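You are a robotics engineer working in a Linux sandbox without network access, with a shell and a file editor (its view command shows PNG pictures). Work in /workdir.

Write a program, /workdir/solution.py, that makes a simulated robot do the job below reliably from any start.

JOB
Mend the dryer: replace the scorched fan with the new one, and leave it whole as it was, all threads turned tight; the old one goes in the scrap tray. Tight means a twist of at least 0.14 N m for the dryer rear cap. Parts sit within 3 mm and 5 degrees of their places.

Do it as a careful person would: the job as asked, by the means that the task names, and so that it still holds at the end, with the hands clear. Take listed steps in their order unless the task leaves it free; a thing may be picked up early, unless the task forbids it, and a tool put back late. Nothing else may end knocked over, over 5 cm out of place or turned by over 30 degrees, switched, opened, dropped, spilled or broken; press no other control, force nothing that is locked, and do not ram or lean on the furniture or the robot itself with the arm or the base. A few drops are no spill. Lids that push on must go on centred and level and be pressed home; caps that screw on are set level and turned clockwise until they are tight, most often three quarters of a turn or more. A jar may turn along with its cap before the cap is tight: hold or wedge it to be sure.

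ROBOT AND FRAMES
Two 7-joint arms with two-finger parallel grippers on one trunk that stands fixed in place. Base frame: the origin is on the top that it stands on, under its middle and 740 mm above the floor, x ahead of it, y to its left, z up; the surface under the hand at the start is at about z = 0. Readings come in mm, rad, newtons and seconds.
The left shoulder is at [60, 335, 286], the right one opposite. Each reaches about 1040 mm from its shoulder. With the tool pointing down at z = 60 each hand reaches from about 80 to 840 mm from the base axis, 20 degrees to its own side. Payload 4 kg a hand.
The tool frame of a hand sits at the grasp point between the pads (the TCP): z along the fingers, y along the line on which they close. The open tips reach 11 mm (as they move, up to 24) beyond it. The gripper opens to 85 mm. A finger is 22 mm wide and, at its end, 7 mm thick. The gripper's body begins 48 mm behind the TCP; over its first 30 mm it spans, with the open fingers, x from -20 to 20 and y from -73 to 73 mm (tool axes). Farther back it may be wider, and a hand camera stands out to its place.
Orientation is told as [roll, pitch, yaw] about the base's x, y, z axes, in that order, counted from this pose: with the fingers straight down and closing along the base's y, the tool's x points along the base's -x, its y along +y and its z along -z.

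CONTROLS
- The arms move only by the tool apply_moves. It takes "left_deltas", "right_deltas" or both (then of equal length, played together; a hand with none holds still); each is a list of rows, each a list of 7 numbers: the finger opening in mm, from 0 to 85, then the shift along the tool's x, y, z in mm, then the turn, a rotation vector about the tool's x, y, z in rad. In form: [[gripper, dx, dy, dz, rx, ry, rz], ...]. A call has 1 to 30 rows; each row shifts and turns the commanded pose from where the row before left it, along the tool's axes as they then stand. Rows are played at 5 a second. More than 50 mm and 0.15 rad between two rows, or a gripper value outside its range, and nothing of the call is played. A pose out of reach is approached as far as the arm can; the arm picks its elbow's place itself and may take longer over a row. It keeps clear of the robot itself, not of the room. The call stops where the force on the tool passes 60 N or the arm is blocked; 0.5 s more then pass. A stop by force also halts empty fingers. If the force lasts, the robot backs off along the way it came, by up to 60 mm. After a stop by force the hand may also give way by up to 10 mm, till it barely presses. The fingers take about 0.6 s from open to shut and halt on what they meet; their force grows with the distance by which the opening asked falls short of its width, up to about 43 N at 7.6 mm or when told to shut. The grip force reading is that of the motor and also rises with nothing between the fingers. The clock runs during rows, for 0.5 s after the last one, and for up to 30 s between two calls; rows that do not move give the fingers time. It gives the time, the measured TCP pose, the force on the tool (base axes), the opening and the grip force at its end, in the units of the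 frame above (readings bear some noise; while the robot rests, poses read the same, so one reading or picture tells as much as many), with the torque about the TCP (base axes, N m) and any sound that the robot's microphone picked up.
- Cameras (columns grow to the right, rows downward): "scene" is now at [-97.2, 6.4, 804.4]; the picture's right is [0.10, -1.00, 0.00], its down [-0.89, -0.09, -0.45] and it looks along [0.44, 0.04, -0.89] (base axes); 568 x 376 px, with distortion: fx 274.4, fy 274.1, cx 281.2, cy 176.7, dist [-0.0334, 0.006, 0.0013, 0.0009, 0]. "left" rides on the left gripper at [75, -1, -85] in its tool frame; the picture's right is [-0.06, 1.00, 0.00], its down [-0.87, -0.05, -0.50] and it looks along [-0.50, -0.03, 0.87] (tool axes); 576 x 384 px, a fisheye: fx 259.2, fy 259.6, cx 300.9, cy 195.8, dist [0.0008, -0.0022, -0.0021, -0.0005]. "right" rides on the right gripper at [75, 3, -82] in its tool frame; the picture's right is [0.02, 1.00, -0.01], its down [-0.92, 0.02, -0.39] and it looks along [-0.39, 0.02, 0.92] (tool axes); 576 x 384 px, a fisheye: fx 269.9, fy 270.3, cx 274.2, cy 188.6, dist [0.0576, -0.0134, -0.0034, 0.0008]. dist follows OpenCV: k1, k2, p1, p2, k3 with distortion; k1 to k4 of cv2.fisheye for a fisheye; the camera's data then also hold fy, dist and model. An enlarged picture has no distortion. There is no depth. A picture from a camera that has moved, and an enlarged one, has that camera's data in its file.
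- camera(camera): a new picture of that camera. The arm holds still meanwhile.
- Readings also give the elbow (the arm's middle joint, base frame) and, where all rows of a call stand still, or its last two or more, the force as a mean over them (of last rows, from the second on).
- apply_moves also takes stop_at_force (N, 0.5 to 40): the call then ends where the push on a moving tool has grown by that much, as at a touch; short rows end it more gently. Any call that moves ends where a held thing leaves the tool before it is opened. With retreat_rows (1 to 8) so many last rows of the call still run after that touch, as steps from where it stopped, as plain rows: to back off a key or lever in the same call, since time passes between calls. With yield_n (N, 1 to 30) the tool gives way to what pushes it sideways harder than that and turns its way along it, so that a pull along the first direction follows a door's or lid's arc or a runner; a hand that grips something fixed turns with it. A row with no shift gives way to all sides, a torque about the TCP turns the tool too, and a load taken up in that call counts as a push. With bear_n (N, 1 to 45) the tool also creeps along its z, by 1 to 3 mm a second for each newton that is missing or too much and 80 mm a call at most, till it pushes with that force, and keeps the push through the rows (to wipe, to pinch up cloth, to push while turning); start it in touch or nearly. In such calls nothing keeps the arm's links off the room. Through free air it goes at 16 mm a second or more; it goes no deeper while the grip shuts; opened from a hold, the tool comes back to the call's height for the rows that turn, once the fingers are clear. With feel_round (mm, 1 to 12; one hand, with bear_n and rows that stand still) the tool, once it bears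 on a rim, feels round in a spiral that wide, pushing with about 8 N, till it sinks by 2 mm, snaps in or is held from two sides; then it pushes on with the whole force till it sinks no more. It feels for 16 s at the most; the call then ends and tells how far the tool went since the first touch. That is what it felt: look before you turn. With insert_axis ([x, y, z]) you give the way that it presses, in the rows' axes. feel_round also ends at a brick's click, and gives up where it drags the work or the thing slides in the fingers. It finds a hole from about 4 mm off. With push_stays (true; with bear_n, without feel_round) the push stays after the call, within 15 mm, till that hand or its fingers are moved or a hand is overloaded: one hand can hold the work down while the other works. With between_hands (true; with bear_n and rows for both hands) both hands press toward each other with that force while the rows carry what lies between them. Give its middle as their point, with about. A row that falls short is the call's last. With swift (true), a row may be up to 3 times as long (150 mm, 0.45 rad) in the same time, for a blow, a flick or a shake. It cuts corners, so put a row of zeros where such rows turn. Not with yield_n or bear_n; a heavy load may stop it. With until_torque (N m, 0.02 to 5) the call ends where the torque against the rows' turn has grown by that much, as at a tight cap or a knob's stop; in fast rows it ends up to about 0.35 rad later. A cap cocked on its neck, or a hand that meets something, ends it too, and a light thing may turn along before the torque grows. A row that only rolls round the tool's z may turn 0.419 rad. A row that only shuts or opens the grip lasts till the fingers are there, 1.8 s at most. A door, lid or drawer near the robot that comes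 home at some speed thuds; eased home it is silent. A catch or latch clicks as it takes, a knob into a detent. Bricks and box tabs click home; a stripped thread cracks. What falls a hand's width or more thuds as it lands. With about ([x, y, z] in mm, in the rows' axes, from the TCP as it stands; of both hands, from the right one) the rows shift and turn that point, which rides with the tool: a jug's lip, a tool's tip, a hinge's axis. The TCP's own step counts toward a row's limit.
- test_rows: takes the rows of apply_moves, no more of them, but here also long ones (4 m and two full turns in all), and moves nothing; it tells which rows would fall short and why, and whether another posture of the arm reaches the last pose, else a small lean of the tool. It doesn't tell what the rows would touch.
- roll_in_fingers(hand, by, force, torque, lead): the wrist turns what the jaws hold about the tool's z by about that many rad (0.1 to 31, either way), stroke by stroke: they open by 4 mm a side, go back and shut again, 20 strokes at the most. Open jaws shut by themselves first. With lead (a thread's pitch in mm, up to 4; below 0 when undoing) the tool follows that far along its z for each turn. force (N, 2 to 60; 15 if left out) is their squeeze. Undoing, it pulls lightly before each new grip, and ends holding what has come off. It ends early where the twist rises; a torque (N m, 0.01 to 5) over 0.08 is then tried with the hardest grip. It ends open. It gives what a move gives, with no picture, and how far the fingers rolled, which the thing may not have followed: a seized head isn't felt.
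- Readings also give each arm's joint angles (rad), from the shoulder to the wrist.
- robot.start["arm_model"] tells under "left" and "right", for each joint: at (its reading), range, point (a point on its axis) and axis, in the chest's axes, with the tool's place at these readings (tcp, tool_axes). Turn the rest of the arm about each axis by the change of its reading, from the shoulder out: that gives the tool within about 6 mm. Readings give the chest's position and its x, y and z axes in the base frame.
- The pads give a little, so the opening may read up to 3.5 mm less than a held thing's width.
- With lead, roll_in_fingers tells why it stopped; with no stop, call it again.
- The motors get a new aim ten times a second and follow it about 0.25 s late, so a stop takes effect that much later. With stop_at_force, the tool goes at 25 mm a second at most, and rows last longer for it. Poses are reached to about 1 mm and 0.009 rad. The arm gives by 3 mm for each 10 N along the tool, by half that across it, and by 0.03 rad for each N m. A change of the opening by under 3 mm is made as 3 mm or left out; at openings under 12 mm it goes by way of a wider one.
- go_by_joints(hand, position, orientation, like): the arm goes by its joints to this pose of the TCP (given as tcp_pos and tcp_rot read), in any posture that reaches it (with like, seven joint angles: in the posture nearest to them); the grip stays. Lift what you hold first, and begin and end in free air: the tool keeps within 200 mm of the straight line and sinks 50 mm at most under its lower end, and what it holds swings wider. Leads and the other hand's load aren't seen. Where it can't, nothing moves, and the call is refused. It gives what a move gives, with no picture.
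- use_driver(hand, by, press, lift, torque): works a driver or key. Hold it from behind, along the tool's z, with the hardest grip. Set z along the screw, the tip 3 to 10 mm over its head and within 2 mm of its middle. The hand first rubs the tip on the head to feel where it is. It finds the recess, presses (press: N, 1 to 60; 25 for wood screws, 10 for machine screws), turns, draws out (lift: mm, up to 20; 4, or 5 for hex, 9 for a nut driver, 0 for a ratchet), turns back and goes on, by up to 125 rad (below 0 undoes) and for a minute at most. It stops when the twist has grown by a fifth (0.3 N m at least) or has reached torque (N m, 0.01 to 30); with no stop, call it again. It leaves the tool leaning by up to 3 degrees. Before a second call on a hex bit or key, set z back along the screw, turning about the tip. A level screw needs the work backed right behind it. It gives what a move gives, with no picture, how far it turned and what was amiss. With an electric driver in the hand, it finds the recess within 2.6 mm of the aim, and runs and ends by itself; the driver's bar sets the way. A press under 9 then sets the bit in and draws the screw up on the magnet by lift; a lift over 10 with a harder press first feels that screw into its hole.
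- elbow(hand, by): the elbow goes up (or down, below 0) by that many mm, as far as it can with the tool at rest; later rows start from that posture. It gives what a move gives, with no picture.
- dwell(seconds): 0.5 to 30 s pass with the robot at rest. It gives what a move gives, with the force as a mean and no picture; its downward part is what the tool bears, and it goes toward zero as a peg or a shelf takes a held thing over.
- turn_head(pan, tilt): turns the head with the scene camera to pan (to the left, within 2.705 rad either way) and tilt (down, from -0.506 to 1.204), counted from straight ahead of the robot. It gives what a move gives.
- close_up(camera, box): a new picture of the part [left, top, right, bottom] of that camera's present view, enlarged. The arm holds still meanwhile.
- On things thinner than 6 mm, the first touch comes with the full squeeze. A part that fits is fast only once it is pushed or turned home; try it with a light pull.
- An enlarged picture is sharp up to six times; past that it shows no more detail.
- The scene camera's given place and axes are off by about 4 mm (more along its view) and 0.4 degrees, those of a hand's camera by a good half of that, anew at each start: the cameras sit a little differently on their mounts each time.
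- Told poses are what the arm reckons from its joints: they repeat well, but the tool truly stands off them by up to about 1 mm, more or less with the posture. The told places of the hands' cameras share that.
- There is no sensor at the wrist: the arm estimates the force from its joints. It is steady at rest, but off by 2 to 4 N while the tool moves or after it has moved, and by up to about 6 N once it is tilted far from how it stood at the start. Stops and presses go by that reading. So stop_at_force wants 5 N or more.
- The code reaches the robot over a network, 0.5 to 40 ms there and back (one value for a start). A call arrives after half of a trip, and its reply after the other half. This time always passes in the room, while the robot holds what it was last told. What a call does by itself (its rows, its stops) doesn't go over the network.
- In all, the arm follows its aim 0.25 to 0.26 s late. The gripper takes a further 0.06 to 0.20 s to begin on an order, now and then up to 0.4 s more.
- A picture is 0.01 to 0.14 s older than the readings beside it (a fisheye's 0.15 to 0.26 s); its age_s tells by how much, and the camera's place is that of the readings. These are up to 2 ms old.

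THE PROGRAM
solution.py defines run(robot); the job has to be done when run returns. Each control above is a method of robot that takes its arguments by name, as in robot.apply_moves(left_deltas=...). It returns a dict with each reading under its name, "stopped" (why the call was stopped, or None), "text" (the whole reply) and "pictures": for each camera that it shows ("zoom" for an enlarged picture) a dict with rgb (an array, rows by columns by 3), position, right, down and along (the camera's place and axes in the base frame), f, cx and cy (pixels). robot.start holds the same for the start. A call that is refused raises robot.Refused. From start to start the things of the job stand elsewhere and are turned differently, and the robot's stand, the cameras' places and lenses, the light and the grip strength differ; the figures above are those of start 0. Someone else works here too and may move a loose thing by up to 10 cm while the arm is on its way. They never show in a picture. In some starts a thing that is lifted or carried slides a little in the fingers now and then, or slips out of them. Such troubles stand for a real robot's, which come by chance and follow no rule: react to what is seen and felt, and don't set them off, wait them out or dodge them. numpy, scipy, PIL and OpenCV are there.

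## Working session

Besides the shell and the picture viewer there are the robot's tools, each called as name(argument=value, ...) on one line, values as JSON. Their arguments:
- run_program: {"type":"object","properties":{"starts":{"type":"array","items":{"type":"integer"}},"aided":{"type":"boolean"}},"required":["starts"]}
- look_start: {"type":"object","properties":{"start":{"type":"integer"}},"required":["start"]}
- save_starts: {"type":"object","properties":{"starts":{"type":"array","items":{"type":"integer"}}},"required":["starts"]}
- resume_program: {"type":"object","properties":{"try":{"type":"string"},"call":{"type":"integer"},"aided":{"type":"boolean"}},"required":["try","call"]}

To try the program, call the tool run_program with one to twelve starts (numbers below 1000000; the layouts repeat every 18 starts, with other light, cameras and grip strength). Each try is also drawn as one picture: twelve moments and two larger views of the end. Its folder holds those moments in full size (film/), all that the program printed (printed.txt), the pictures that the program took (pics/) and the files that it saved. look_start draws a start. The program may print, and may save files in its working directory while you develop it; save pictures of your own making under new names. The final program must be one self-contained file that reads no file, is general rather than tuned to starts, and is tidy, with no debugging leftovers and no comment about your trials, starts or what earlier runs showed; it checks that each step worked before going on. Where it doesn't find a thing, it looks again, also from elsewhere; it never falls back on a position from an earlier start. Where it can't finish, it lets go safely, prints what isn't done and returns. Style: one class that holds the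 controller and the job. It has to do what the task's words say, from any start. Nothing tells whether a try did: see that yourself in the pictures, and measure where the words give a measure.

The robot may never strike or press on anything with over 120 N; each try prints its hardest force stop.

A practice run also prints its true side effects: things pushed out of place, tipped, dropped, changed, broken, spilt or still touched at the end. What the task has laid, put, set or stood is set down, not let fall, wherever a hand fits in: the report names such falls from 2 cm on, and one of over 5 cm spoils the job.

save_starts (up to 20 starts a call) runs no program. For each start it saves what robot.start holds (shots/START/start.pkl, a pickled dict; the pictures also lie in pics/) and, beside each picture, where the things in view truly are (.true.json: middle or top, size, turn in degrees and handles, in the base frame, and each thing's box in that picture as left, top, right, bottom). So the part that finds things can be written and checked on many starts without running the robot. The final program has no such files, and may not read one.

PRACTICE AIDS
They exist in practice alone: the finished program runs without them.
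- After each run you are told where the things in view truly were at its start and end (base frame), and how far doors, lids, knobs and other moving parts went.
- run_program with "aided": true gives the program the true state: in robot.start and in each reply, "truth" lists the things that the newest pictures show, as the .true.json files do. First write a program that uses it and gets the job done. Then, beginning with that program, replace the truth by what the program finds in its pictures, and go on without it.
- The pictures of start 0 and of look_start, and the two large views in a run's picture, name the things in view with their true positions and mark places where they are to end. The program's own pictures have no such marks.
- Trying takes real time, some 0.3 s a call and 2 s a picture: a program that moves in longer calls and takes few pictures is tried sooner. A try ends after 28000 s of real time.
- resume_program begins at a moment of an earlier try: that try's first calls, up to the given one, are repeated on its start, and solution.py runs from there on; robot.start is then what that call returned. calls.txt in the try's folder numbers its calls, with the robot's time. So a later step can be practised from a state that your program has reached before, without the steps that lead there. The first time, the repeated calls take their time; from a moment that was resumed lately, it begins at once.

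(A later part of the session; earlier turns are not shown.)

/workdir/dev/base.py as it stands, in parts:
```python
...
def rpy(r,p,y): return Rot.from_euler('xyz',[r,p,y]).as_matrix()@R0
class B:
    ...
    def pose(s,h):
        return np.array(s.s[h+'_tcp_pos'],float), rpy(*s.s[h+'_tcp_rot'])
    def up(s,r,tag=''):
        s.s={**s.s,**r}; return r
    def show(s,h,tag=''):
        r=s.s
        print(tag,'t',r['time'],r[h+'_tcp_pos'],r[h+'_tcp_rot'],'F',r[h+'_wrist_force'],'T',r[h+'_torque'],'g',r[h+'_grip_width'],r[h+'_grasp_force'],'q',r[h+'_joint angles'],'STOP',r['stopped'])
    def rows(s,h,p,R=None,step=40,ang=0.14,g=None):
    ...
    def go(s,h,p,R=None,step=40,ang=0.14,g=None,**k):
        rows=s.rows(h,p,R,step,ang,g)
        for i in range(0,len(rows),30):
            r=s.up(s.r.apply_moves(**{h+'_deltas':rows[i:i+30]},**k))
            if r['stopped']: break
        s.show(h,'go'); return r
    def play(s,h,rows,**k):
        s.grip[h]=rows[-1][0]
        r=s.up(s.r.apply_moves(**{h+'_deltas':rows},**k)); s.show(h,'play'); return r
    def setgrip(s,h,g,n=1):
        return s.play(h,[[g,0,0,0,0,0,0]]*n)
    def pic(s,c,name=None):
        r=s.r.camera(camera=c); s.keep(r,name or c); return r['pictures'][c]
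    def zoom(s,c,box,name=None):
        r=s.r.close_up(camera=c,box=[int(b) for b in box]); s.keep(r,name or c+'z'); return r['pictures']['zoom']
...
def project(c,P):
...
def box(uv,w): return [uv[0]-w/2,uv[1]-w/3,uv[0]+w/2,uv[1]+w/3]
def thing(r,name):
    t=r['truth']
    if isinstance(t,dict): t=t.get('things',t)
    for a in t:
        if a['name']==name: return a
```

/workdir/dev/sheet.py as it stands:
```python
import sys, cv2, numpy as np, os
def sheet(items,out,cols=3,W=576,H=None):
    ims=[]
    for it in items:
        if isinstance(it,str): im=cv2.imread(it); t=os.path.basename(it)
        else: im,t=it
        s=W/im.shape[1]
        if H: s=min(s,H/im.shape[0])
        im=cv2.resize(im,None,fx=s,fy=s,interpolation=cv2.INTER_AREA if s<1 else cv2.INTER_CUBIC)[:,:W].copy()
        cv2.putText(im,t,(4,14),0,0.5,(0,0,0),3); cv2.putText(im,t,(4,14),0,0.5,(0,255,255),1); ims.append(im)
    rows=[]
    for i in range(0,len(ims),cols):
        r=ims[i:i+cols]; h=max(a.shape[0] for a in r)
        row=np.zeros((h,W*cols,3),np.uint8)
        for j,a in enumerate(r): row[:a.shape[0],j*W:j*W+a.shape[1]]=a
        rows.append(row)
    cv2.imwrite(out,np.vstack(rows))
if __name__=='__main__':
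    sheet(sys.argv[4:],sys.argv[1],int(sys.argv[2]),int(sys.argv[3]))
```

View /workdir/v/a.png

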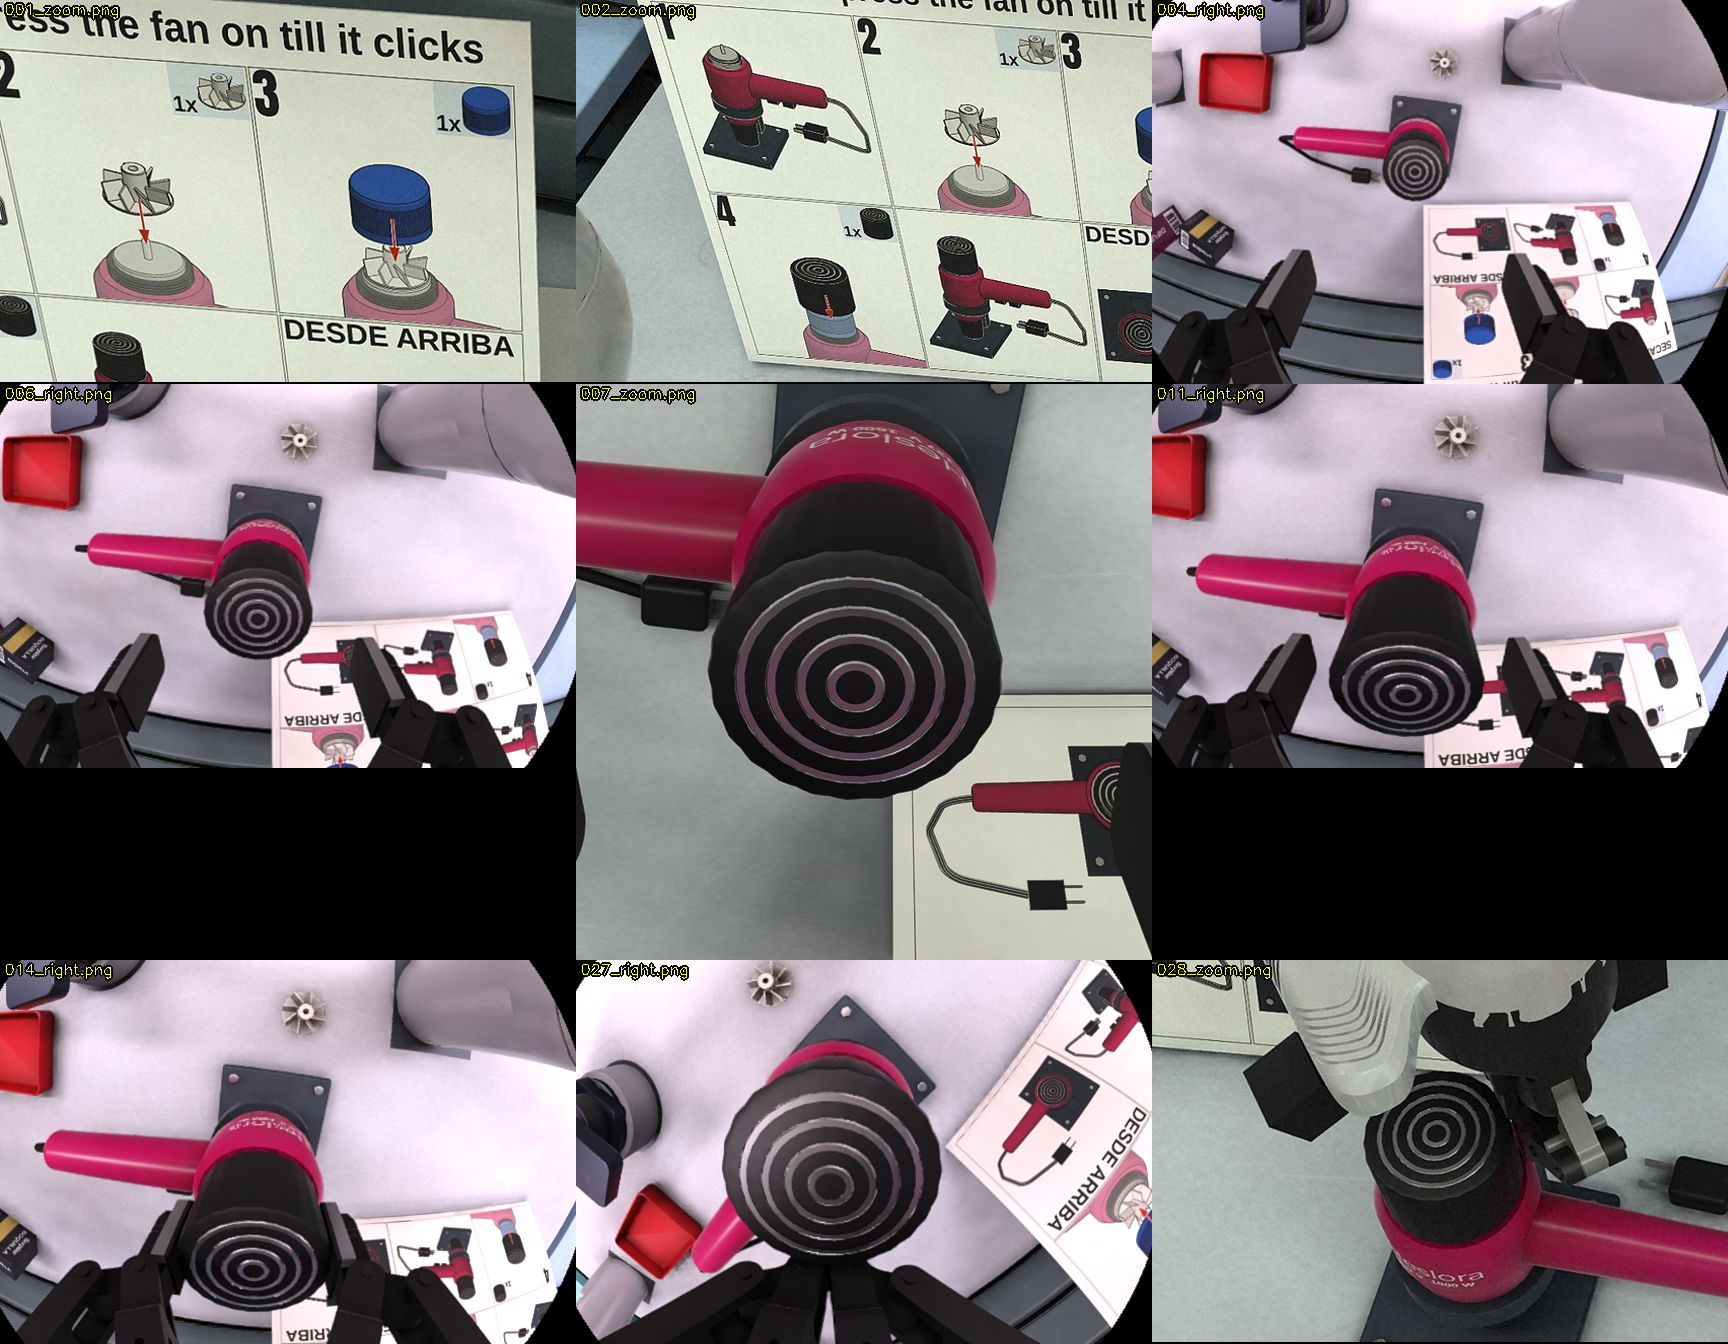

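```bash
cd /workdir && cat > dev/p3.py <<'EOF'
def run(robot):
    b=B(robot)
    cap=np.array([190,160,169.])
    def extra(r): print({k:r[k] for k in r if not k.startswith(('left_','right_','chest','head','pictures','truth','text'))}); print(thing(r,'dryer rear cap'))
    p=b.pic('right'); sc=b.pic('scene')
    for i in range(6):
        r=b.up(robot.roll_in_fingers(hand='right',by=-3,force=25,lead=-3)); b.show('right','roll'); extra(r)
        p=b.pic('right'); print(thing(b.last,'dryer rear cap'))
        if r['right_grip_width']<59: break
    p0,R=b.pose('right'); b.grip['right']=48
    r=b.go('right',p0+[0,0,10],step=3,stop_at_force=15); extra(r)
    b.zoom('scene',box(project(sc,cap)[0],70))
    if r['stopped']: return
    r=b.go('right',p0+[0,0,60],step=10,stop_at_force=15); extra(r)
    b.zoom('scene',box(project(sc,cap)[0],70))
    p=b.pic('right'); b.zoom('right',box(project(p,cap)[0],200)); print(b.last['truth'])
EOF
cat dev/base.py dev/p3.py > solution.py; cat runs/003_start0/calls.txt | head -14
```

```text
1 0.0 s close_up
2 0.1 s close_up
3 1.8 s apply_moves
4 1.9 s camera
5 3.0 s apply_moves
6 3.0 s camera
7 3.1 s close_up
8 4.4 s apply_moves
9 5.1 s apply_moves
10 5.2 s camera
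11 6.3 s apply_moves
12 7.5 s apply_moves
13 7.5 s camera
14 8.6 s apply_moves
```

resume_program(try="003_start0", call=12, aided=true)

```text
start 0: the program ran to its end; ended at 138 s after 18 calls; force stops 0; side effects: mend cap is still touched; picture: runs/004_start0/film.png
truly, at the start (base frame, mm): new fan middle [89.0, 195.0, 10.0], turned 41.0 degrees; dryer rear cap middle [190.0, 160.0, 169.0], turned -154.0 degrees; scrap tray top [96.0, -143.0, 4.0], turned -101.0 degrees; dryer repair leaflet middle [406.0, 378.0, 131.0], turned -89.0 degrees
truly, at the end (base frame, mm): dryer filter middle [190.0, 160.0, 168.0], turned -97.0 degrees; new fan middle [89.0, 195.0, 10.0], turned 41.0 degrees; dryer rear cap middle [191.0, 159.0, 239.0], turned -14.0 degrees; scrap tray top [96.0, -143.0, 4.0], turned -101.0 degrees; dryer repair leaflet middle [406.0, 378.0, 131.0], turned -89.0 degrees; scrap tray middle [96.0, -143.0, 13.0], turned -101.0 degrees
', 'centre': [190.0, 160.0, 173.0], 'size': [57.0, 57.0, 42.0], 'yaw': 174.0, 'tilt': 0, 'foot_top_z': [152.0, 194.0]}
{'name': 'dryer rear cap', 'centre': [190.0, 160.0, 173.0], 'size': [57.0, 57.0, 42.0], 'yaw': 174.0, 'tilt': 0, 'foot_top_z': [152.0, 194.0]}
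roll t 134.3 [190.9, 160.5, 191.0] [-0.002, 0.002, 1.4] F [0.1, 0.2, -1.0] T [-0.27, 0.06, -0.08] g 57.2 42.2 q [0.778, 0.789, -1.007, 1.438, 0.677, 1.286, 2.7] STOP it has come off its thread and is still held
{'stopped': 'it has come off its thread and is still held', 'time': 134.3, 'fingers rolled': -3.002, 'strokes': 3}
{'name': 'dryer rear cap', 'centre': [191.0, 159.0, 178.0], 'size': [57.0, 57.0, 42.0], 'yaw': -14.0, 'tilt': 0, 'foot_top_z': [157.0, 199.0]}
{'name': 'dryer rear cap', 'centre': [191.0, 159.0, 178.0], 'size': [57.0, 57.0, 42.0], 'yaw': -14.0, 'tilt': 0, 'foot_top_z': [157.0, 199.0]}
go t 135.7 [190.9, 160.8, 201.2] [-0.002, 0.002, 1.4] F [0.3, -0.7, 0.2] T [-0.14, 0.11, -0.08] g 57.2 42.3 q [0.777, 0.778, -1.014, 1.421, 0.668, 1.309, 2.709] STOP None
{'stopped': None, 'time': 135.7, "right joints allow a turn about the tool's z of": [6.283, -0.698]}
{'name': 'dryer rear cap', 'centre': [191.0, 160.0, 188.0], 'size': [57.0, 57.0, 42.0], 'yaw': -14.0, 'tilt': 0, 'foot_top_z': [167.0, 209.0]}
go t 138.3 [190.8, 159.7, 251.6] [-0.002, 0.002, 1.4] F [-0.5, -1.7, -0.6] T [0.1, 0.07, -0.13] g 57.2 42.8 q [0.777, 0.73, -1.044, 1.328, 0.623, 1.428, 2.752] STOP None
{'stopped': None, 'time': 138.3, "right joints allow a turn about the tool's z of": [6.283, -0.524]}
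{'name': 'dryer rear cap', 'centre': [191.0, 159.0, 239.0], 'size': [57.0, 57.0, 42.0], 'yaw': -14.0, 'tilt': 0, 'foot_top_z': [218.0, 260.0]}
[{'name': 'dryer filter', 'centre': [190.0, 160.0, 168.0], 'size': [47.0, 47.0, 29.0], 'yaw': -97.0, 'tilt': 0, 'foot_top_z': [154.0, 183.0]}, {'name': 'new fan', 'centre': [89.0, 195.0, 10.0], 'size': [40.0, 40.0, 19.0], 'yaw': 41.0, 'tilt': 0, 'foot_top_z': [0.0, 19.0]}, {'name': 'dryer rear cap', 'centre': [191.0, 159.0, 239.0], 'size': [57.0, 57.0, 42.0], 'yaw': -14.0, 'tilt': 0, 'foot_top_z': [218.0, 260.0]}, {'name': 'scrap tray', 'top': [96.0, -143.0, 4.0], 'size': [134.0, 87.0], 'yaw': -101.0}, {'name': 'dryer repair leaflet', 'centre': [406.0, 378.0, 131.0], 'size': [415.0, 190.0, 262.0], 'yaw': -89.0, 'tilt': 0, 'foot_top_z': [0.0, 262.0]}, {'name': 'scrap tray', 'centre': [96.0, -143.0, 13.0], 'size': [140.0, 92.0, 27.0], 'yaw': -101.0, 'tilt': 0, 'foot_top_z': [0.0, 27.0]}]
```

```bash
cd /workdir && cat runs/004_start0/printed.txt | head -16| cut -c1-260; cat runs/004_start0/calls.txt | tail -20; python3 dev/sheet.py v/a.png 3 576 $(ls runs/004_start0/pics/*.png | tail -n 6)
```

```text
roll t 27.8 [190.2, 159.9, 179.3] [0.0, -0.003, 0.909] F [-0.8, 0.3, 0.4] T [-0.05, -0.02, 0.02] g 71.6 0.1 q [0.878, 0.705, -0.759, 1.471, 0.51, 1.166, 2.332] STOP None
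{'stopped': None, 'time': 27.8, 'fingers rolled': -3.002, 'strokes': 3}
{'name': 'dryer rear cap', 'centre': [190.0, 160.0, 170.0], 'size': [57.0, 57.0, 42.0], 'yaw': 18.0, 'tilt': 0, 'foot_top_z': [149.0, 191.0]}
{'name': 'dryer rear cap', 'centre': [190.0, 160.0, 170.0], 'size': [57.0, 57.0, 42.0], 'yaw': 18.0, 'tilt': 0, 'foot_top_z': [149.0, 191.0]}
roll t 57.4 [190.0, 159.7, 180.9] [0.0, -0.002, 0.77] F [0.4, 0.1, 0.7] T [-0.02, 0.04, -0.08] g 70.8 0.0 q [0.869, 0.709, -0.777, 1.466, 0.518, 1.176, 2.185] STOP None
{'stopped': None, 'time': 57.4, 'fingers rolled': -3.002, 'strokes': 3}
{'name': 'dryer rear cap', 'centre': [190.0, 160.0, 171.0], 'size': [57.0, 57.0, 42.0], 'yaw': -170.0, 'tilt': 0, 'foot_top_z': [150.0, 192.0]}
{'name': 'dryer rear cap', 'centre': [190.0, 160.0, 171.0], 'size': [57.0, 57.0, 42.0], 'yaw': -170.0, 'tilt': 0, 'foot_top_z': [150.0, 192.0]}
roll t 87.0 [189.7, 159.7, 182.8] [0.002, -0.003, 0.632] F [-0.6, -0.3, -0.5] T [0.02, -0.05, 0.0] g 70.8 0.0 q [0.869, 0.705, -0.778, 1.466, 0.518, 1.178, 2.047] STOP None
{'stopped': None, 'time': 87.0, 'fingers rolled': -3.002, 'strokes': 3}
{'name': 'dryer rear cap', 'centre': [190.0, 160.0, 172.0], 'size': [57.0, 57.0, 42.0], 'yaw': 2.0, 'tilt': 0, 'foot_top_z': [151.0, 193.0]}
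{'name': 'dryer rear cap', 'centre': [190.0, 160.0, 172.0], 'size': [57.0, 57.0, 42.0], 'yaw': 2.0, 'tilt': 0, 'foot_top_z': [151.0, 193.0]}
roll t 107.0 [190.3, 160.5, 184.6] [0.001, 0.0, 1.54] F [-0.5, -0.8, 0.1] T [0.11, -0.07, 0.05] g 70.0 0.1 q [0.77, 0.805, -1.021, 1.45, 0.695, 1.276, 2.827] STOP None
{'stopped': None, 'time': 107.0, 'fingers rolled': -3.002, 'strokes': 2}
{'name': 'dryer rear cap', 'centre': [190.0, 160.0, 173.0], 'size': [57.0, 57.0, 42.0], 'yaw': 174.0, 'tilt': 0, 'foot_top_z': [152.0, 194.0]}
{'name': 'dryer rear cap', 'centre': [190.0, 160.0, 173.0], 'size': [57.0, 57.0, 42.0], 'yaw': 174.0, 'tilt': 0, 'foot_top_z': [152.0, 194.0]}
11 6.3 s apply_moves
12 7.5 s apply_moves
13 7.5 s camera
14 7.5 s camera
15 27.8 s roll_in_fingers
16 27.9 s camera
17 57.4 s roll_in_fingers
18 57.5 s camera
19 87.0 s roll_in_fingers
20 87.1 s camera
21 107.0 s roll_in_fingers
22 107.1 s camera
23 134.3 s roll_in_fingers
24 134.4 s camera
25 135.7 s apply_moves
26 135.8 s close_up
27 138.3 s apply_moves
28 138.3 s close_up
29 138.4 s camera
30 138.4 s close_up
```

View /workdir/v/a.png

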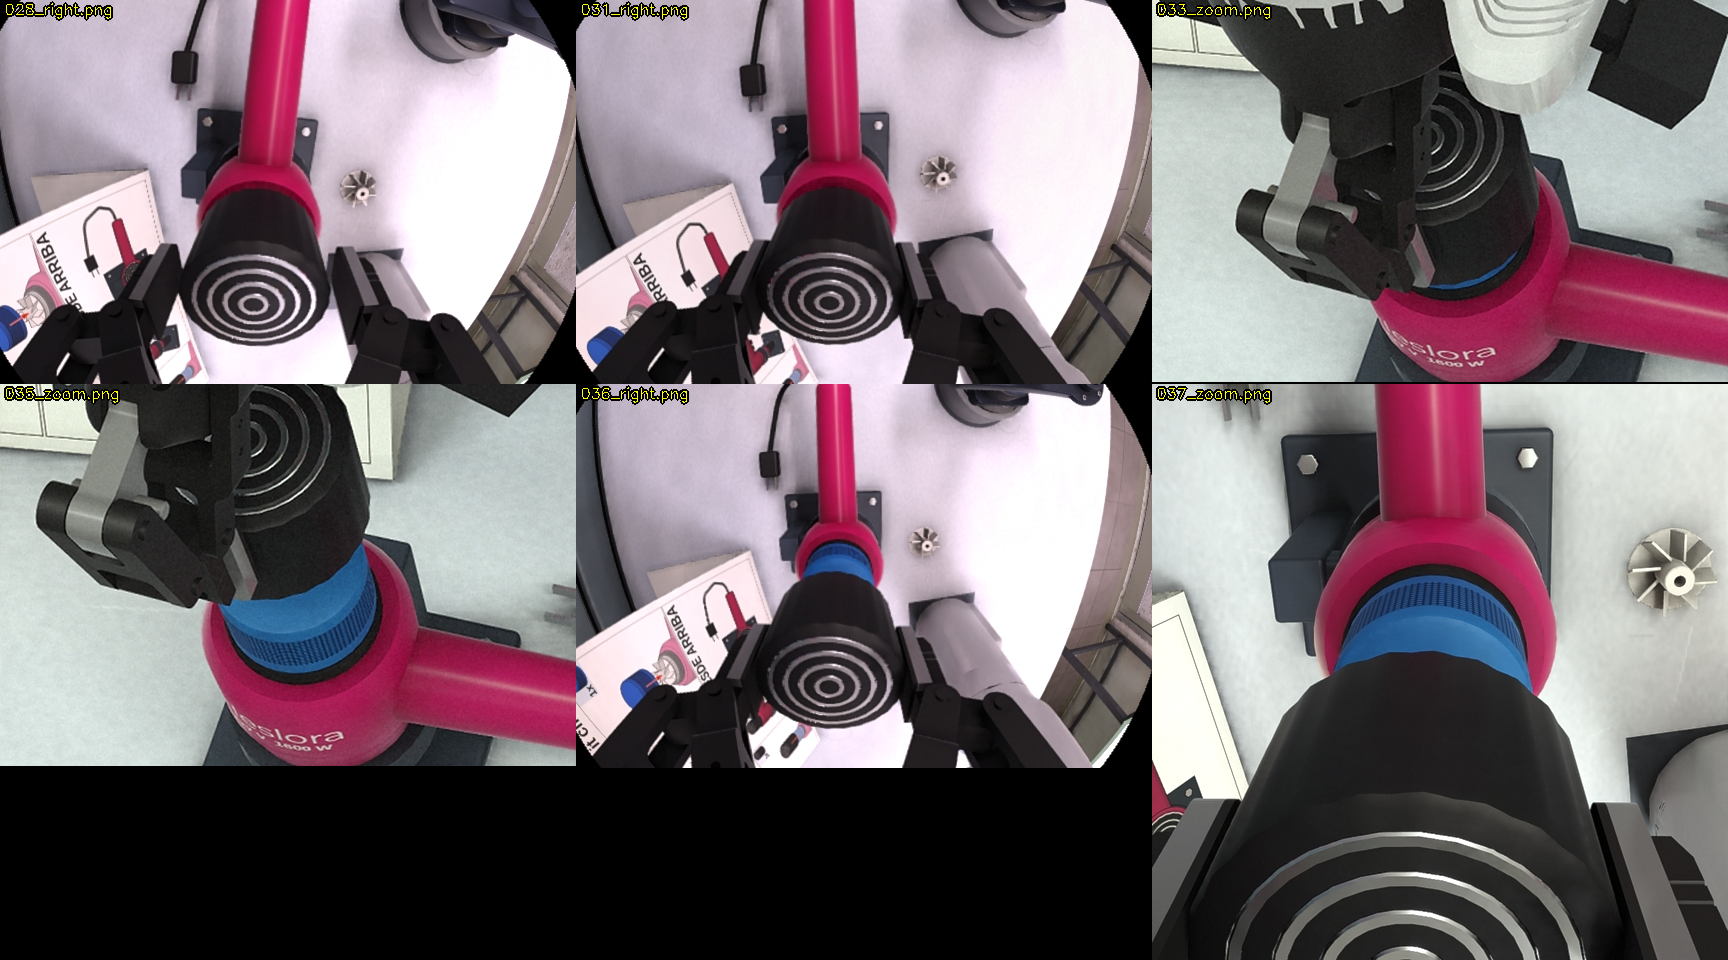

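```bash
cd /workdir && cat > dev/p4.py <<'EOF'
def run(robot):
    b=B(robot); h='right'; b.grip[h]=48
    cap=np.array([190,160,169.])
    def extra(r): print('   ',{k:r[k] for k in r if not k.startswith(('left_','right_','chest','head','pictures','truth','text'))}); print('   ',[(t['name'],t.get('centre'),t.get('size'),t['yaw'],t.get('tilt'),t.get('foot_top_z')) for t in r['truth'] if 'dryer f' in t['name'] or 'fan' in t['name'] or 'cap' in t['name']])
    sc=b.pic('scene')
    R=rpy(0,0,0)
    b.go(h,[340,-60,255],R)
    b.go(h,[340,-60,50],R)
    r=b.go(h,[340,-60,20],R,step=2,stop_at_force=6); extra(r)
    r=b.setgrip(h,80); extra(r)
    b.go(h,[340,-60,100],R)
    p=b.pic(h); b.zoom(h,box(project(p,[340,-60,42])[0],200))
    b.go(h,[340,-60,240],R)
    b.go(h,[190,160,230],R)
    p=b.pic(h); b.zoom(h,box(project(p,[190,160,180])[0],200))
    b.go(h,[190,160,178],R,step=15,g=65)
    r=b.setgrip(h,45); extra(r)
    p=b.pic(h)
    for i in range(4):
        r=b.play(h,[[45,0,0,-1.5,0,0,0]]); extra(r)
    r=b.go(h,[190,160,240],R,step=10); extra(r)
    p=b.pic(h)
    b.go(h,[260,-150,240],R)
    b.go(h,[260,-150,45],R)
    r=b.go(h,[260,-150,15],R,step=2,stop_at_force=6); extra(r)
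    r=b.setgrip(h,70); extra(r)
    b.go(h,[260,-150,100],R)
    p=b.pic(h); b.zoom(h,box(project(p,[260,-150,29])[0],200))
    b.go(h,[260,-150,240],R)
    b.go(h,[190,160,230],R)
    p=b.pic(h); b.zoom(h,box(project(p,[190,160,165])[0],140)); extra(b.last)
    b.zoom('scene',box(project(sc,cap)[0],60))
    b.go(h,[265,160,210],R)
    p=b.pic(h); b.zoom(h,box(project(p,[190,160,165])[0],160)); extra(b.last)
    b.zoom('scene',box(project(sc,cap)[0],60))
EOF
cat dev/base.py dev/p4.py > solution.py
```

```text
(no output)
```

resume_program(try="004_start0", call=27, aided=true)

```text
start 0: the program ran to its end; ended at 172 s after 37 calls; force stops 0; side effects: none; picture: runs/005_start0/film.png
truly, at the start (base frame, mm): new fan middle [89.0, 195.0, 10.0], turned 41.0 degrees; dryer rear cap middle [190.0, 160.0, 169.0], turned -154.0 degrees; scrap tray top [96.0, -143.0, 4.0], turned -101.0 degrees; dryer repair leaflet middle [406.0, 378.0, 131.0], turned -89.0 degrees
truly, at the end (base frame, mm): dryer filter middle [260.0, -150.0, 14.0], turned -97.0 degrees; new fan middle [89.0, 195.0, 10.0], turned 41.0 degrees; dryer rear cap middle [339.0, -61.0, 21.0], turned -94.0 degrees; scorched fan middle [190.0, 160.0, 168.0], turned -97.0 degrees; scrap tray top [96.0, -143.0, 4.0], turned -101.0 degrees; dryer repair leaflet middle [406.0, 378.0, 131.0], turned -89.0 degrees; scrap tray middle [96.0, -143.0, 13.0], turned -101.0 degrees
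w's line, as far along as the tool got"}
    [('dryer filter', [260.0, -150.0, 14.0], [47.0, 47.0, 29.0], -97.0, 0, [0.0, 29.0]), ('new fan', [89.0, 195.0, 10.0], [40.0, 40.0, 19.0], 41.0, 0, [0.0, 19.0]), ('dryer rear cap', [339.0, -61.0, 21.0], [57.0, 57.0, 42.0], -94.0, 0, [0.0, 42.0]), ('scorched fan', [190.0, 160.0, 168.0], [40.0, 40.0, 19.0], -97.0, 0, [158.0, 178.0])]
play t 166.6 [260.7, -149.0, 24.3] [0.002, 0.0, 0.002] F [-0.8, -0.6, 1.4] T [-0.03, -0.12, 0.06] g 70.0 0.2 q [0.515, 0.576, -0.283, 2.423, 0.763, 0.22, 1.639] STOP None
    {'stopped': None, 'time': 166.6, "right joints allow a turn about the tool's z of": [6.283, -1.92]}
    [('dryer filter', [260.0, -150.0, 14.0], [47.0, 47.0, 29.0], -97.0, 0, [0.0, 29.0]), ('new fan', [89.0, 195.0, 10.0], [40.0, 40.0, 19.0], 41.0, 0, [0.0, 19.0]), ('dryer rear cap', [339.0, -61.0, 21.0], [57.0, 57.0, 42.0], -94.0, 0, [0.0, 42.0]), ('scorched fan', [190.0, 160.0, 168.0], [40.0, 40.0, 19.0], -97.0, 0, [158.0, 178.0])]
go t 167.5 [259.0, -150.2, 100.4] [0.0, -0.002, 0.002] F [0.0, -1.3, 0.4] T [0.03, -0.05, 0.0] g 70.4 0.0 q [0.185, 0.382, -0.684, 2.349, 0.478, 0.539, 1.892] STOP None
go t 168.9 [260.8, -149.4, 240.4] [0.002, -0.002, 0.0] F [-0.1, -1.2, 0.4] T [0.07, 0.0, -0.26] g 70.4 0.1 q [-0.194, 0.024, -0.922, 2.079, 0.021, 1.045, 2.403] STOP None
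go t 171.1 [190.3, 160.2, 228.0] [-0.007, 0.003, -0.002] F [-0.4, 0.7, -0.5] T [-0.08, -0.17, 0.07] g 70.0 0.1 q [0.883, 0.658, -0.764, 1.372, 0.452, 1.299, 1.473] STOP None
    {'stopped': None, '3.97 times; it has an f, cx and cy of its own': ''}
    [('dryer filter', [260.0, -150.0, 14.0], [47.0, 47.0, 29.0], -97.0, 0, [0.0, 29.0]), ('new fan', [89.0, 195.0, 10.0], [40.0, 40.0, 19.0], 41.0, 0, [0.0, 19.0]), ('dryer rear cap', [339.0, -61.0, 21.0], [57.0, 57.0, 42.0], -94.0, 0, [0.0, 42.0]), ('scorched fan', [190.0, 160.0, 168.0], [40.0, 40.0, 19.0], -97.0, 0, [158.0, 178.0])]
go t 172.2 [265.6, 159.9, 210.7] [0.005, 0.002, -0.002] F [-1.1, -1.9, 0.4] T [0.18, -0.13, 0.14] g 70.0 0.0 q [0.775, 0.717, -0.747, 1.323, 0.483, 1.281, 1.609] STOP None
    {'stopped': None, '3.12 times; it has an f, cx and cy of its own': ''}
    [('dryer filter', [260.0, -150.0, 14.0], [47.0, 47.0, 29.0], -97.0, 0, [0.0, 29.0]), ('new fan', [89.0, 195.0, 10.0], [40.0, 40.0, 19.0], 41.0, 0, [0.0, 19.0]), ('dryer rear cap', [339.0, -61.0, 21.0], [57.0, 57.0, 42.0], -94.0, 0, [0.0, 42.0]), ('scorched fan', [190.0, 160.0, 168.0], [40.0, 40.0, 19.0], -97.0, 0, [158.0, 178.0])]
```

```bash
cd /workdir && cat runs/005_start0/printed.txt | grep -v "^    \[" | cut -c1-420; cat runs/005_start0/calls.txt | tail -12; python3 dev/sheet.py v/a.png 3 576 $(ls runs/005_start0/pics/*.png | tail -n 14 | grep -E "zoom") $(ls runs/005_start0/pics/*.png | tail -n 10 | head -2)
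```

```text
go t 141.1 [338.8, -60.6, 254.1] [0.004, -0.002, 0.0] F [-1.1, -0.9, 0.2] T [0.12, -0.12, -0.11] g 57.2 43.2 q [0.147, 0.351, -0.827, 1.737, 0.278, 1.175, 2.091] STOP None
go t 143.0 [339.9, -59.8, 50.0] [-0.002, 0.003, 0.002] F [-0.1, -1.6, 0.9] T [0.03, 0.08, 0.13] g 57.2 42.5 q [0.368, 0.686, -0.569, 2.019, 0.627, 0.62, 1.782] STOP None
go t 145.9 [340.4, -59.9, 33.1] [-0.002, 0.003, 0.002] F [0.0, -1.1, 1.4] T [-0.05, 0.02, 0.09] g 57.2 43.0 q [0.391, 0.719, -0.534, 2.026, 0.661, 0.576, 1.754] STOP stopped in row 12 (right hand): the force on the tool changed by as much as was asked; the commanded pose now lies on the row's line, as far along as the tool got
    {'stopped': "stopped in row 12 (right hand): the force on the tool changed by as much as was asked; the commanded pose now lies on the row's line, as far along as the tool got", 'time': 145.9, "right joints allow a turn about the tool's z of": [6.283, -1.745], 'stopped in row 12 (right hand)': "the force on the tool changed by as much as was asked; the commanded pose now lies on the row's line, as far along as th
play t 146.8 [340.3, -60.0, 33.0] [-0.004, 0.003, 0.002] F [0.2, -1.1, 1.0] T [-0.05, 0.04, 0.09] g 80.0 0.0 q [0.391, 0.719, -0.534, 2.028, 0.661, 0.576, 1.752] STOP None
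    {'stopped': None, 'time': 146.8, "right joints allow a turn about the tool's z of": [6.283, -1.745]}
go t 147.9 [339.9, -59.9, 100.5] [0.002, -0.003, -0.005] F [-0.6, -0.6, -0.3] T [0.05, 0.02, -0.08] g 80.0 0.1 q [0.293, 0.59, -0.67, 1.981, 0.534, 0.749, 1.852] STOP None
go t 149.3 [339.6, -60.6, 240.1] [0.002, -0.003, -0.005] F [-0.7, -1.6, 0.1] T [0.27, -0.04, 0.02] g 80.0 0.1 q [0.136, 0.375, -0.85, 1.765, 0.311, 1.138, 2.054] STOP None
go t 151.4 [189.0, 159.8, 229.7] [-0.004, 0.0, 0.009] F [0.1, -0.9, 0.1] T [0.05, -0.09, 0.03] g 80.0 0.1 q [0.885, 0.651, -0.764, 1.375, 0.452, 1.297, 1.482] STOP None
go t 152.8 [190.2, 160.4, 178.2] [-0.002, 0.0, 0.0] F [-2.2, -0.3, 1.8] T [0.04, -0.23, 0.14] g 65.2 0.1 q [0.89, 0.702, -0.735, 1.466, 0.492, 1.162, 1.438] STOP None
play t 153.7 [190.2, 159.9, 178.8] [0.0, 0.0, 0.0] F [-2.0, -0.8, 1.8] T [0.05, -0.19, 0.05] g 46.8 16.4 q [0.888, 0.702, -0.737, 1.468, 0.49, 1.164, 1.438] STOP None
    {'stopped': None, 'time': 153.7, "right joints allow a turn about the tool's z of": [5.411, -2.094]}
play t 154.5 [190.2, 159.7, 179.3] [-0.002, 0.0, 0.0] F [-2.0, -0.6, 0.9] T [0.07, -0.21, 0.07] g 46.8 20.6 q [0.888, 0.7, -0.737, 1.466, 0.49, 1.166, 1.44] STOP None
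    {'stopped': None, 'time': 154.5, "right joints allow a turn about the tool's z of": [5.411, -2.094]}
play t 155.2 [190.1, 159.6, 181.2] [-0.002, 0.0, 0.0] F [-2.3, -1.0, 0.7] T [0.07, -0.22, 0.02] g 46.8 21.1 q [0.888, 0.698, -0.738, 1.464, 0.489, 1.169, 1.44] STOP None
    {'stopped': None, 'time': 155.2, "right joints allow a turn about the tool's z of": [5.411, -2.094]}
play t 156.0 [190.1, 159.6, 181.2] [-0.002, 0.0, 0.0] F [-2.3, -0.5, -0.8] T [0.08, -0.21, 0.01] g 46.8 20.9 q [0.888, 0.698, -0.738, 1.464, 0.489, 1.169, 1.44] STOP None
    {'stopped': None, 'time': 156.0, "right joints allow a turn about the tool's z of": [5.411, -2.094]}
play t 156.7 [190.1, 160.1, 182.7] [-0.002, 0.0, 0.0] F [-1.8, 0.2, -2.4] T [0.08, -0.23, 0.01] g 46.8 20.9 q [0.888, 0.696, -0.738, 1.459, 0.487, 1.175, 1.442] STOP None
    {'stopped': None, 'time': 156.7, "right joints allow a turn about the tool's z of": [5.411, -2.094]}
go t 158.4 [189.9, 159.8, 241.7] [0.0, 0.0, 0.0] F [-1.5, -0.3, -0.4] T [0.04, -0.24, -0.11] g 46.8 20.8 q [0.881, 0.639, -0.768, 1.356, 0.442, 1.321, 1.484] STOP None
    {'stopped': None, 'time': 158.4, "right joints allow a turn about the tool's z of": [5.411, -2.094]}
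go t 160.8 [259.2, -150.4, 238.5] [0.002, 0.003, -0.007] F [-1.3, -0.4, -0.6] T [-0.09, -0.09, 0.06] g 46.8 20.9 q [-0.127, 0.023, -0.853, 2.084, 0.016, 1.044, 2.4] STOP None
go t 162.3 [260.2, -149.9, 45.4] [0.002, 0.0, 0.002] F [-0.8, -1.2, 0.2] T [0.0, -0.13, -0.09] g 46.8 20.9 q [0.417, 0.52, -0.407, 2.409, 0.682, 0.316, 1.709] STOP None
go t 165.4 [260.7, -148.9, 24.4] [0.002, 0.0, 0.002] F [-0.8, -0.5, 1.8] T [-0.04, -0.13, 0.05] g 46.8 21.0 q [0.515, 0.576, -0.283, 2.423, 0.763, 0.22, 1.639] STOP stopped in row 13 (right hand): the force on the tool changed by as much as was asked; the commanded pose now lies on the row's line, as far along as the tool got
    {'stopped': "stopped in row 13 (right hand): the force on the tool changed by as much as was asked; the commanded pose now lies on the row's line, as far along as the tool got", 'time': 165.4, "right joints allow a turn about the tool's z of": [6.283, -1.92], 'stopped in row 13 (right hand)': "the force on the tool changed by as much as was asked; the commanded pose now lies on the row's line, as far along as the
play t 166.6 [260.7, -149.0, 24.3] [0.002, 0.0, 0.002] F [-0.8, -0.6, 1.4] T [-0.03, -0.12, 0.06] g 70.0 0.2 q [0.515, 0.576, -0.283, 2.423, 0.763, 0.22, 1.639] STOP None
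    {'stopped': None, 'time': 166.6, "right joints allow a turn about the tool's z of": [6.283, -1.92]}
go t 167.5 [259.0, -150.2, 100.4] [0.0, -0.002, 0.002] F [0.0, -1.3, 0.4] T [0.03, -0.05, 0.0] g 70.4 0.0 q [0.185, 0.382, -0.684, 2.349, 0.478, 0.539, 1.892] STOP None
go t 168.9 [260.8, -149.4, 240.4] [0.002, -0.002, 0.0] F [-0.1, -1.2, 0.4] T [0.07, 0.0, -0.26] g 70.4 0.1 q [-0.194, 0.024, -0.922, 2.079, 0.021, 1.045, 2.403] STOP None
go t 171.1 [190.3, 160.2, 228.0] [-0.007, 0.003, -0.002] F [-0.4, 0.7, -0.5] T [-0.08, -0.17, 0.07] g 70.0 0.1 q [0.883, 0.658, -0.764, 1.372, 0.452, 1.299, 1.473] STOP None
    {'stopped': None, '3.97 times; it has an f, cx and cy of its own': ''}
go t 172.2 [265.6, 159.9, 210.7] [0.005, 0.002, -0.002] F [-1.1, -1.9, 0.4] T [0.18, -0.13, 0.14] g 70.0 0.0 q [0.775, 0.717, -0.747, 1.323, 0.483, 1.281, 1.609] STOP None
    {'stopped': None, '3.12 times; it has an f, cx and cy of its own': ''}
53 167.5 s apply_moves
54 167.6 s camera
55 167.6 s close_up
56 168.9 s apply_moves
57 171.1 s apply_moves
58 171.1 s camera
59 171.2 s close_up
60 171.2 s close_up
61 172.2 s apply_moves
62 172.3 s camera
63 172.3 s close_up
64 172.3 s close_up
```

View /workdir/v/a.png

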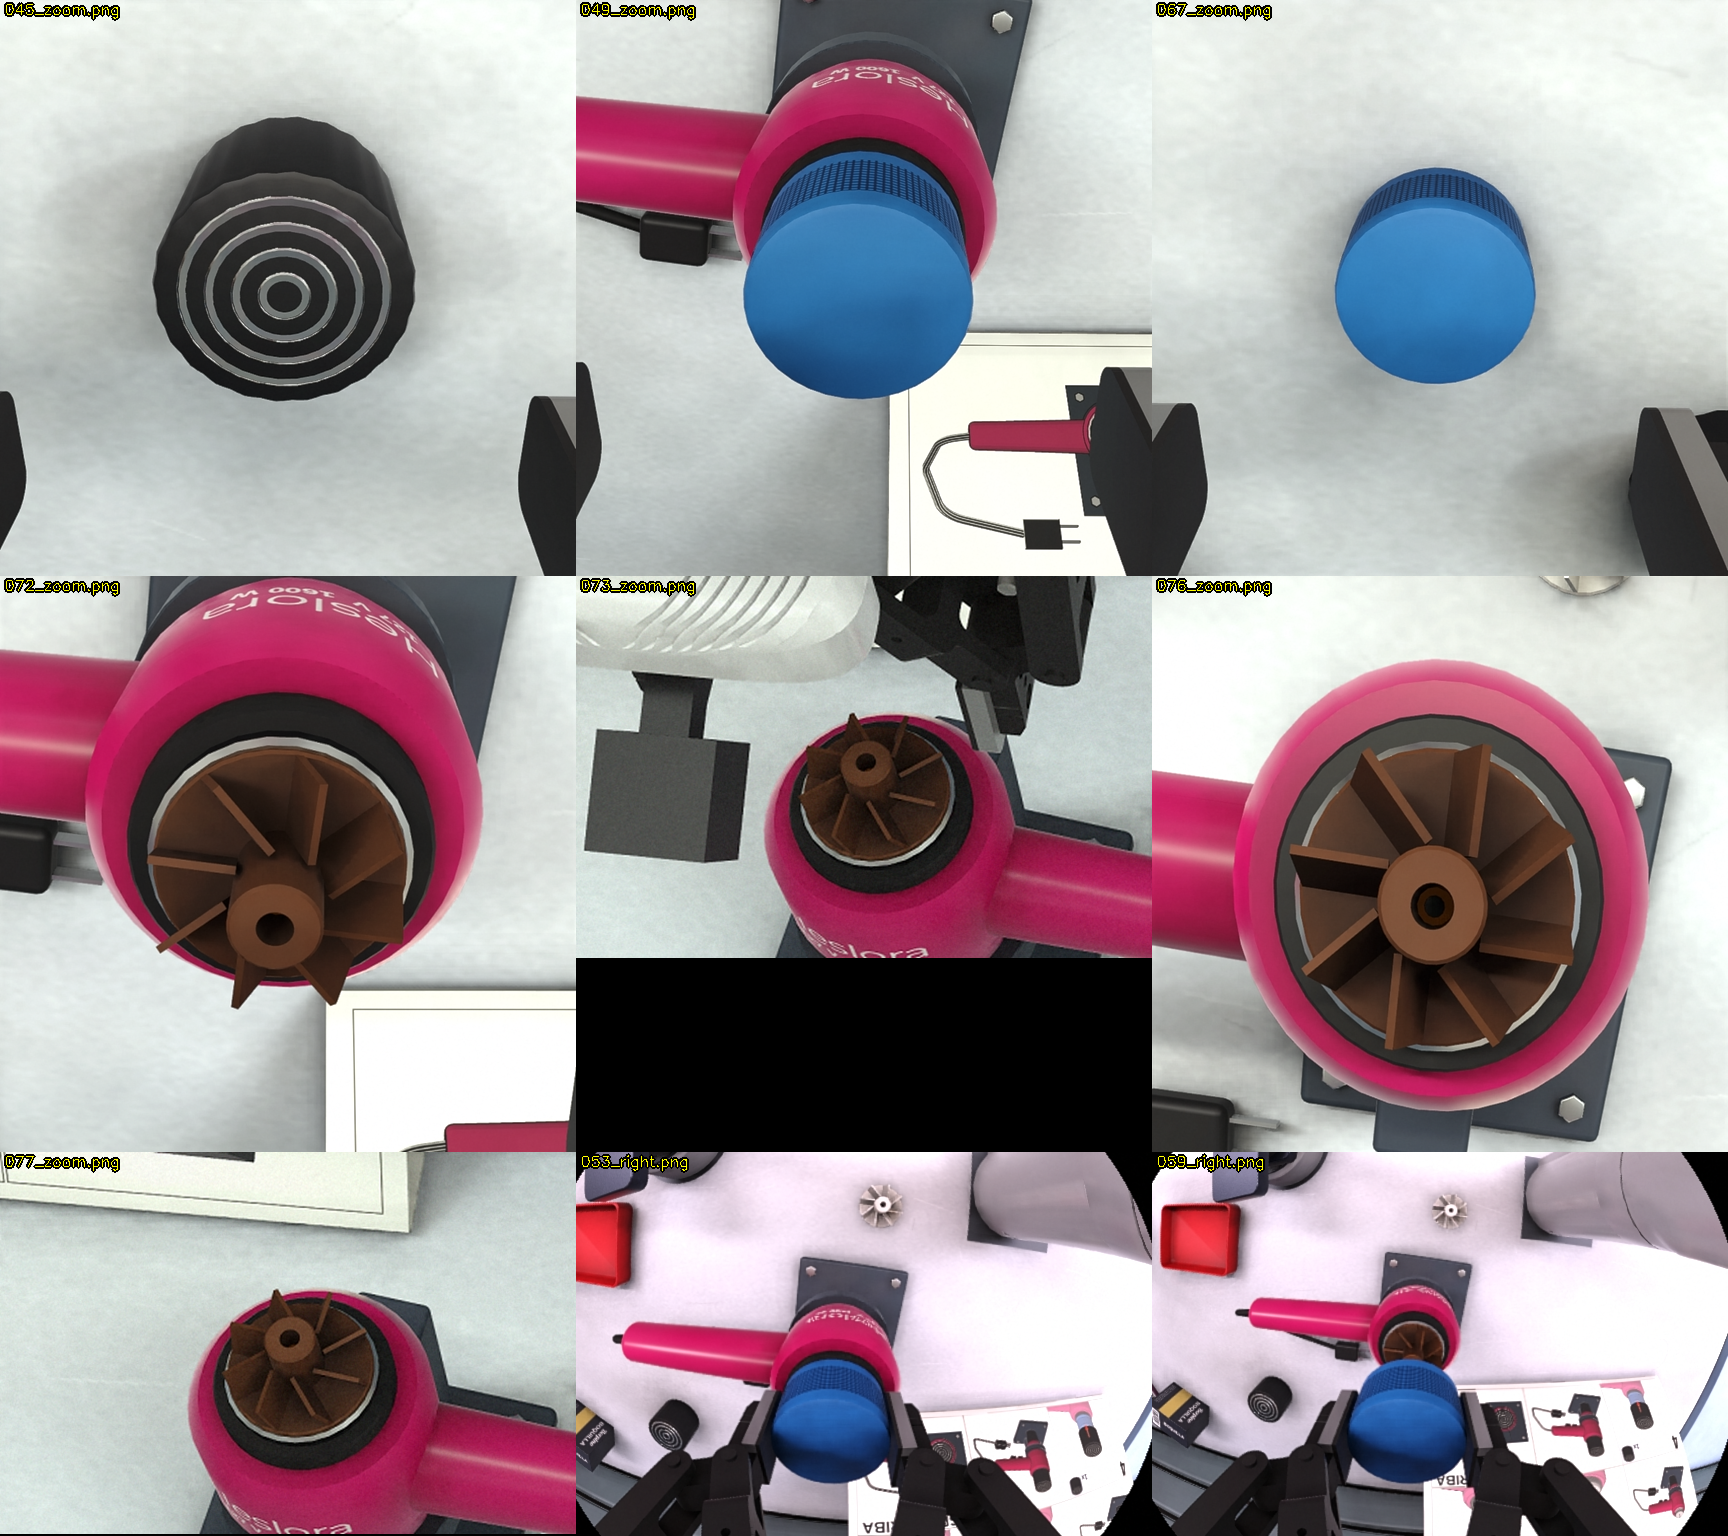

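```bash
cd /workdir && cat >> dev/base.py <<'EOF'
def extra(r):
    print('   ',{k:r[k] for k in r if not k.startswith(('left_','right_','chest','head','pictures','truth','text','stopped','time','right joints','left joints'))}, [(t['name'],t.get('centre'),t['yaw'],t.get('tilt'),t.get('foot_top_z')) for t in r.get('truth',[]) if 'dryer f' in t['name'] or 'fan' in t['name'] or 'cap' in t['name']])
EOF
cat > dev/p5.py <<'EOF'
def run(robot):
    b=B(robot); h='right'
    R=rpy(0,0,0); sc=b.pic('scene')
    b.go(h,[190,160,215],R,g=26)
    b.go(h,[190,160,195],R,step=10)
    p=b.pic(h); b.zoom(h,box(project(p,[190,160,172])[0],140))
    r=b.setgrip(h,0); extra(r)
    p=b.pic(h); b.zoom(h,box(project(p,[190,160,172])[0],140))
    b.zoom('scene',box(project(sc,[190,160,172])[0],50))
    for i in range(9):
        r=b.play(h,[[0,0,0,-1,0,0,0]]*2); extra(r)
    r=b.go(h,[190,160,250],R,step=10); extra(r)
    p=b.pic(h); b.zoom(h,box(project(p,[190,160,225])[0],140))
    b.go(h,[230,160,230],R,step=20)
    p=b.pic(h); b.zoom(h,box(project(p,[190,160,160])[0],140))
    b.go(h,[265,160,220],R,step=20)
    p=b.pic(h); b.zoom(h,box(project(p,[190,160,160])[0],140))
    b.zoom('scene',box(project(sc,[190,160,160])[0],50))
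    b.go(h,[230,-130,230],R)
    print(robot.test_rows(right_deltas=b.rows(h,[96,-143,45],R))['text'])
    print(robot.test_rows(right_deltas=b.rows(h,[100,-120,45],R))['text'])
EOF
cat dev/base.py dev/p5.py > solution.py
```

```text
(no output)
```

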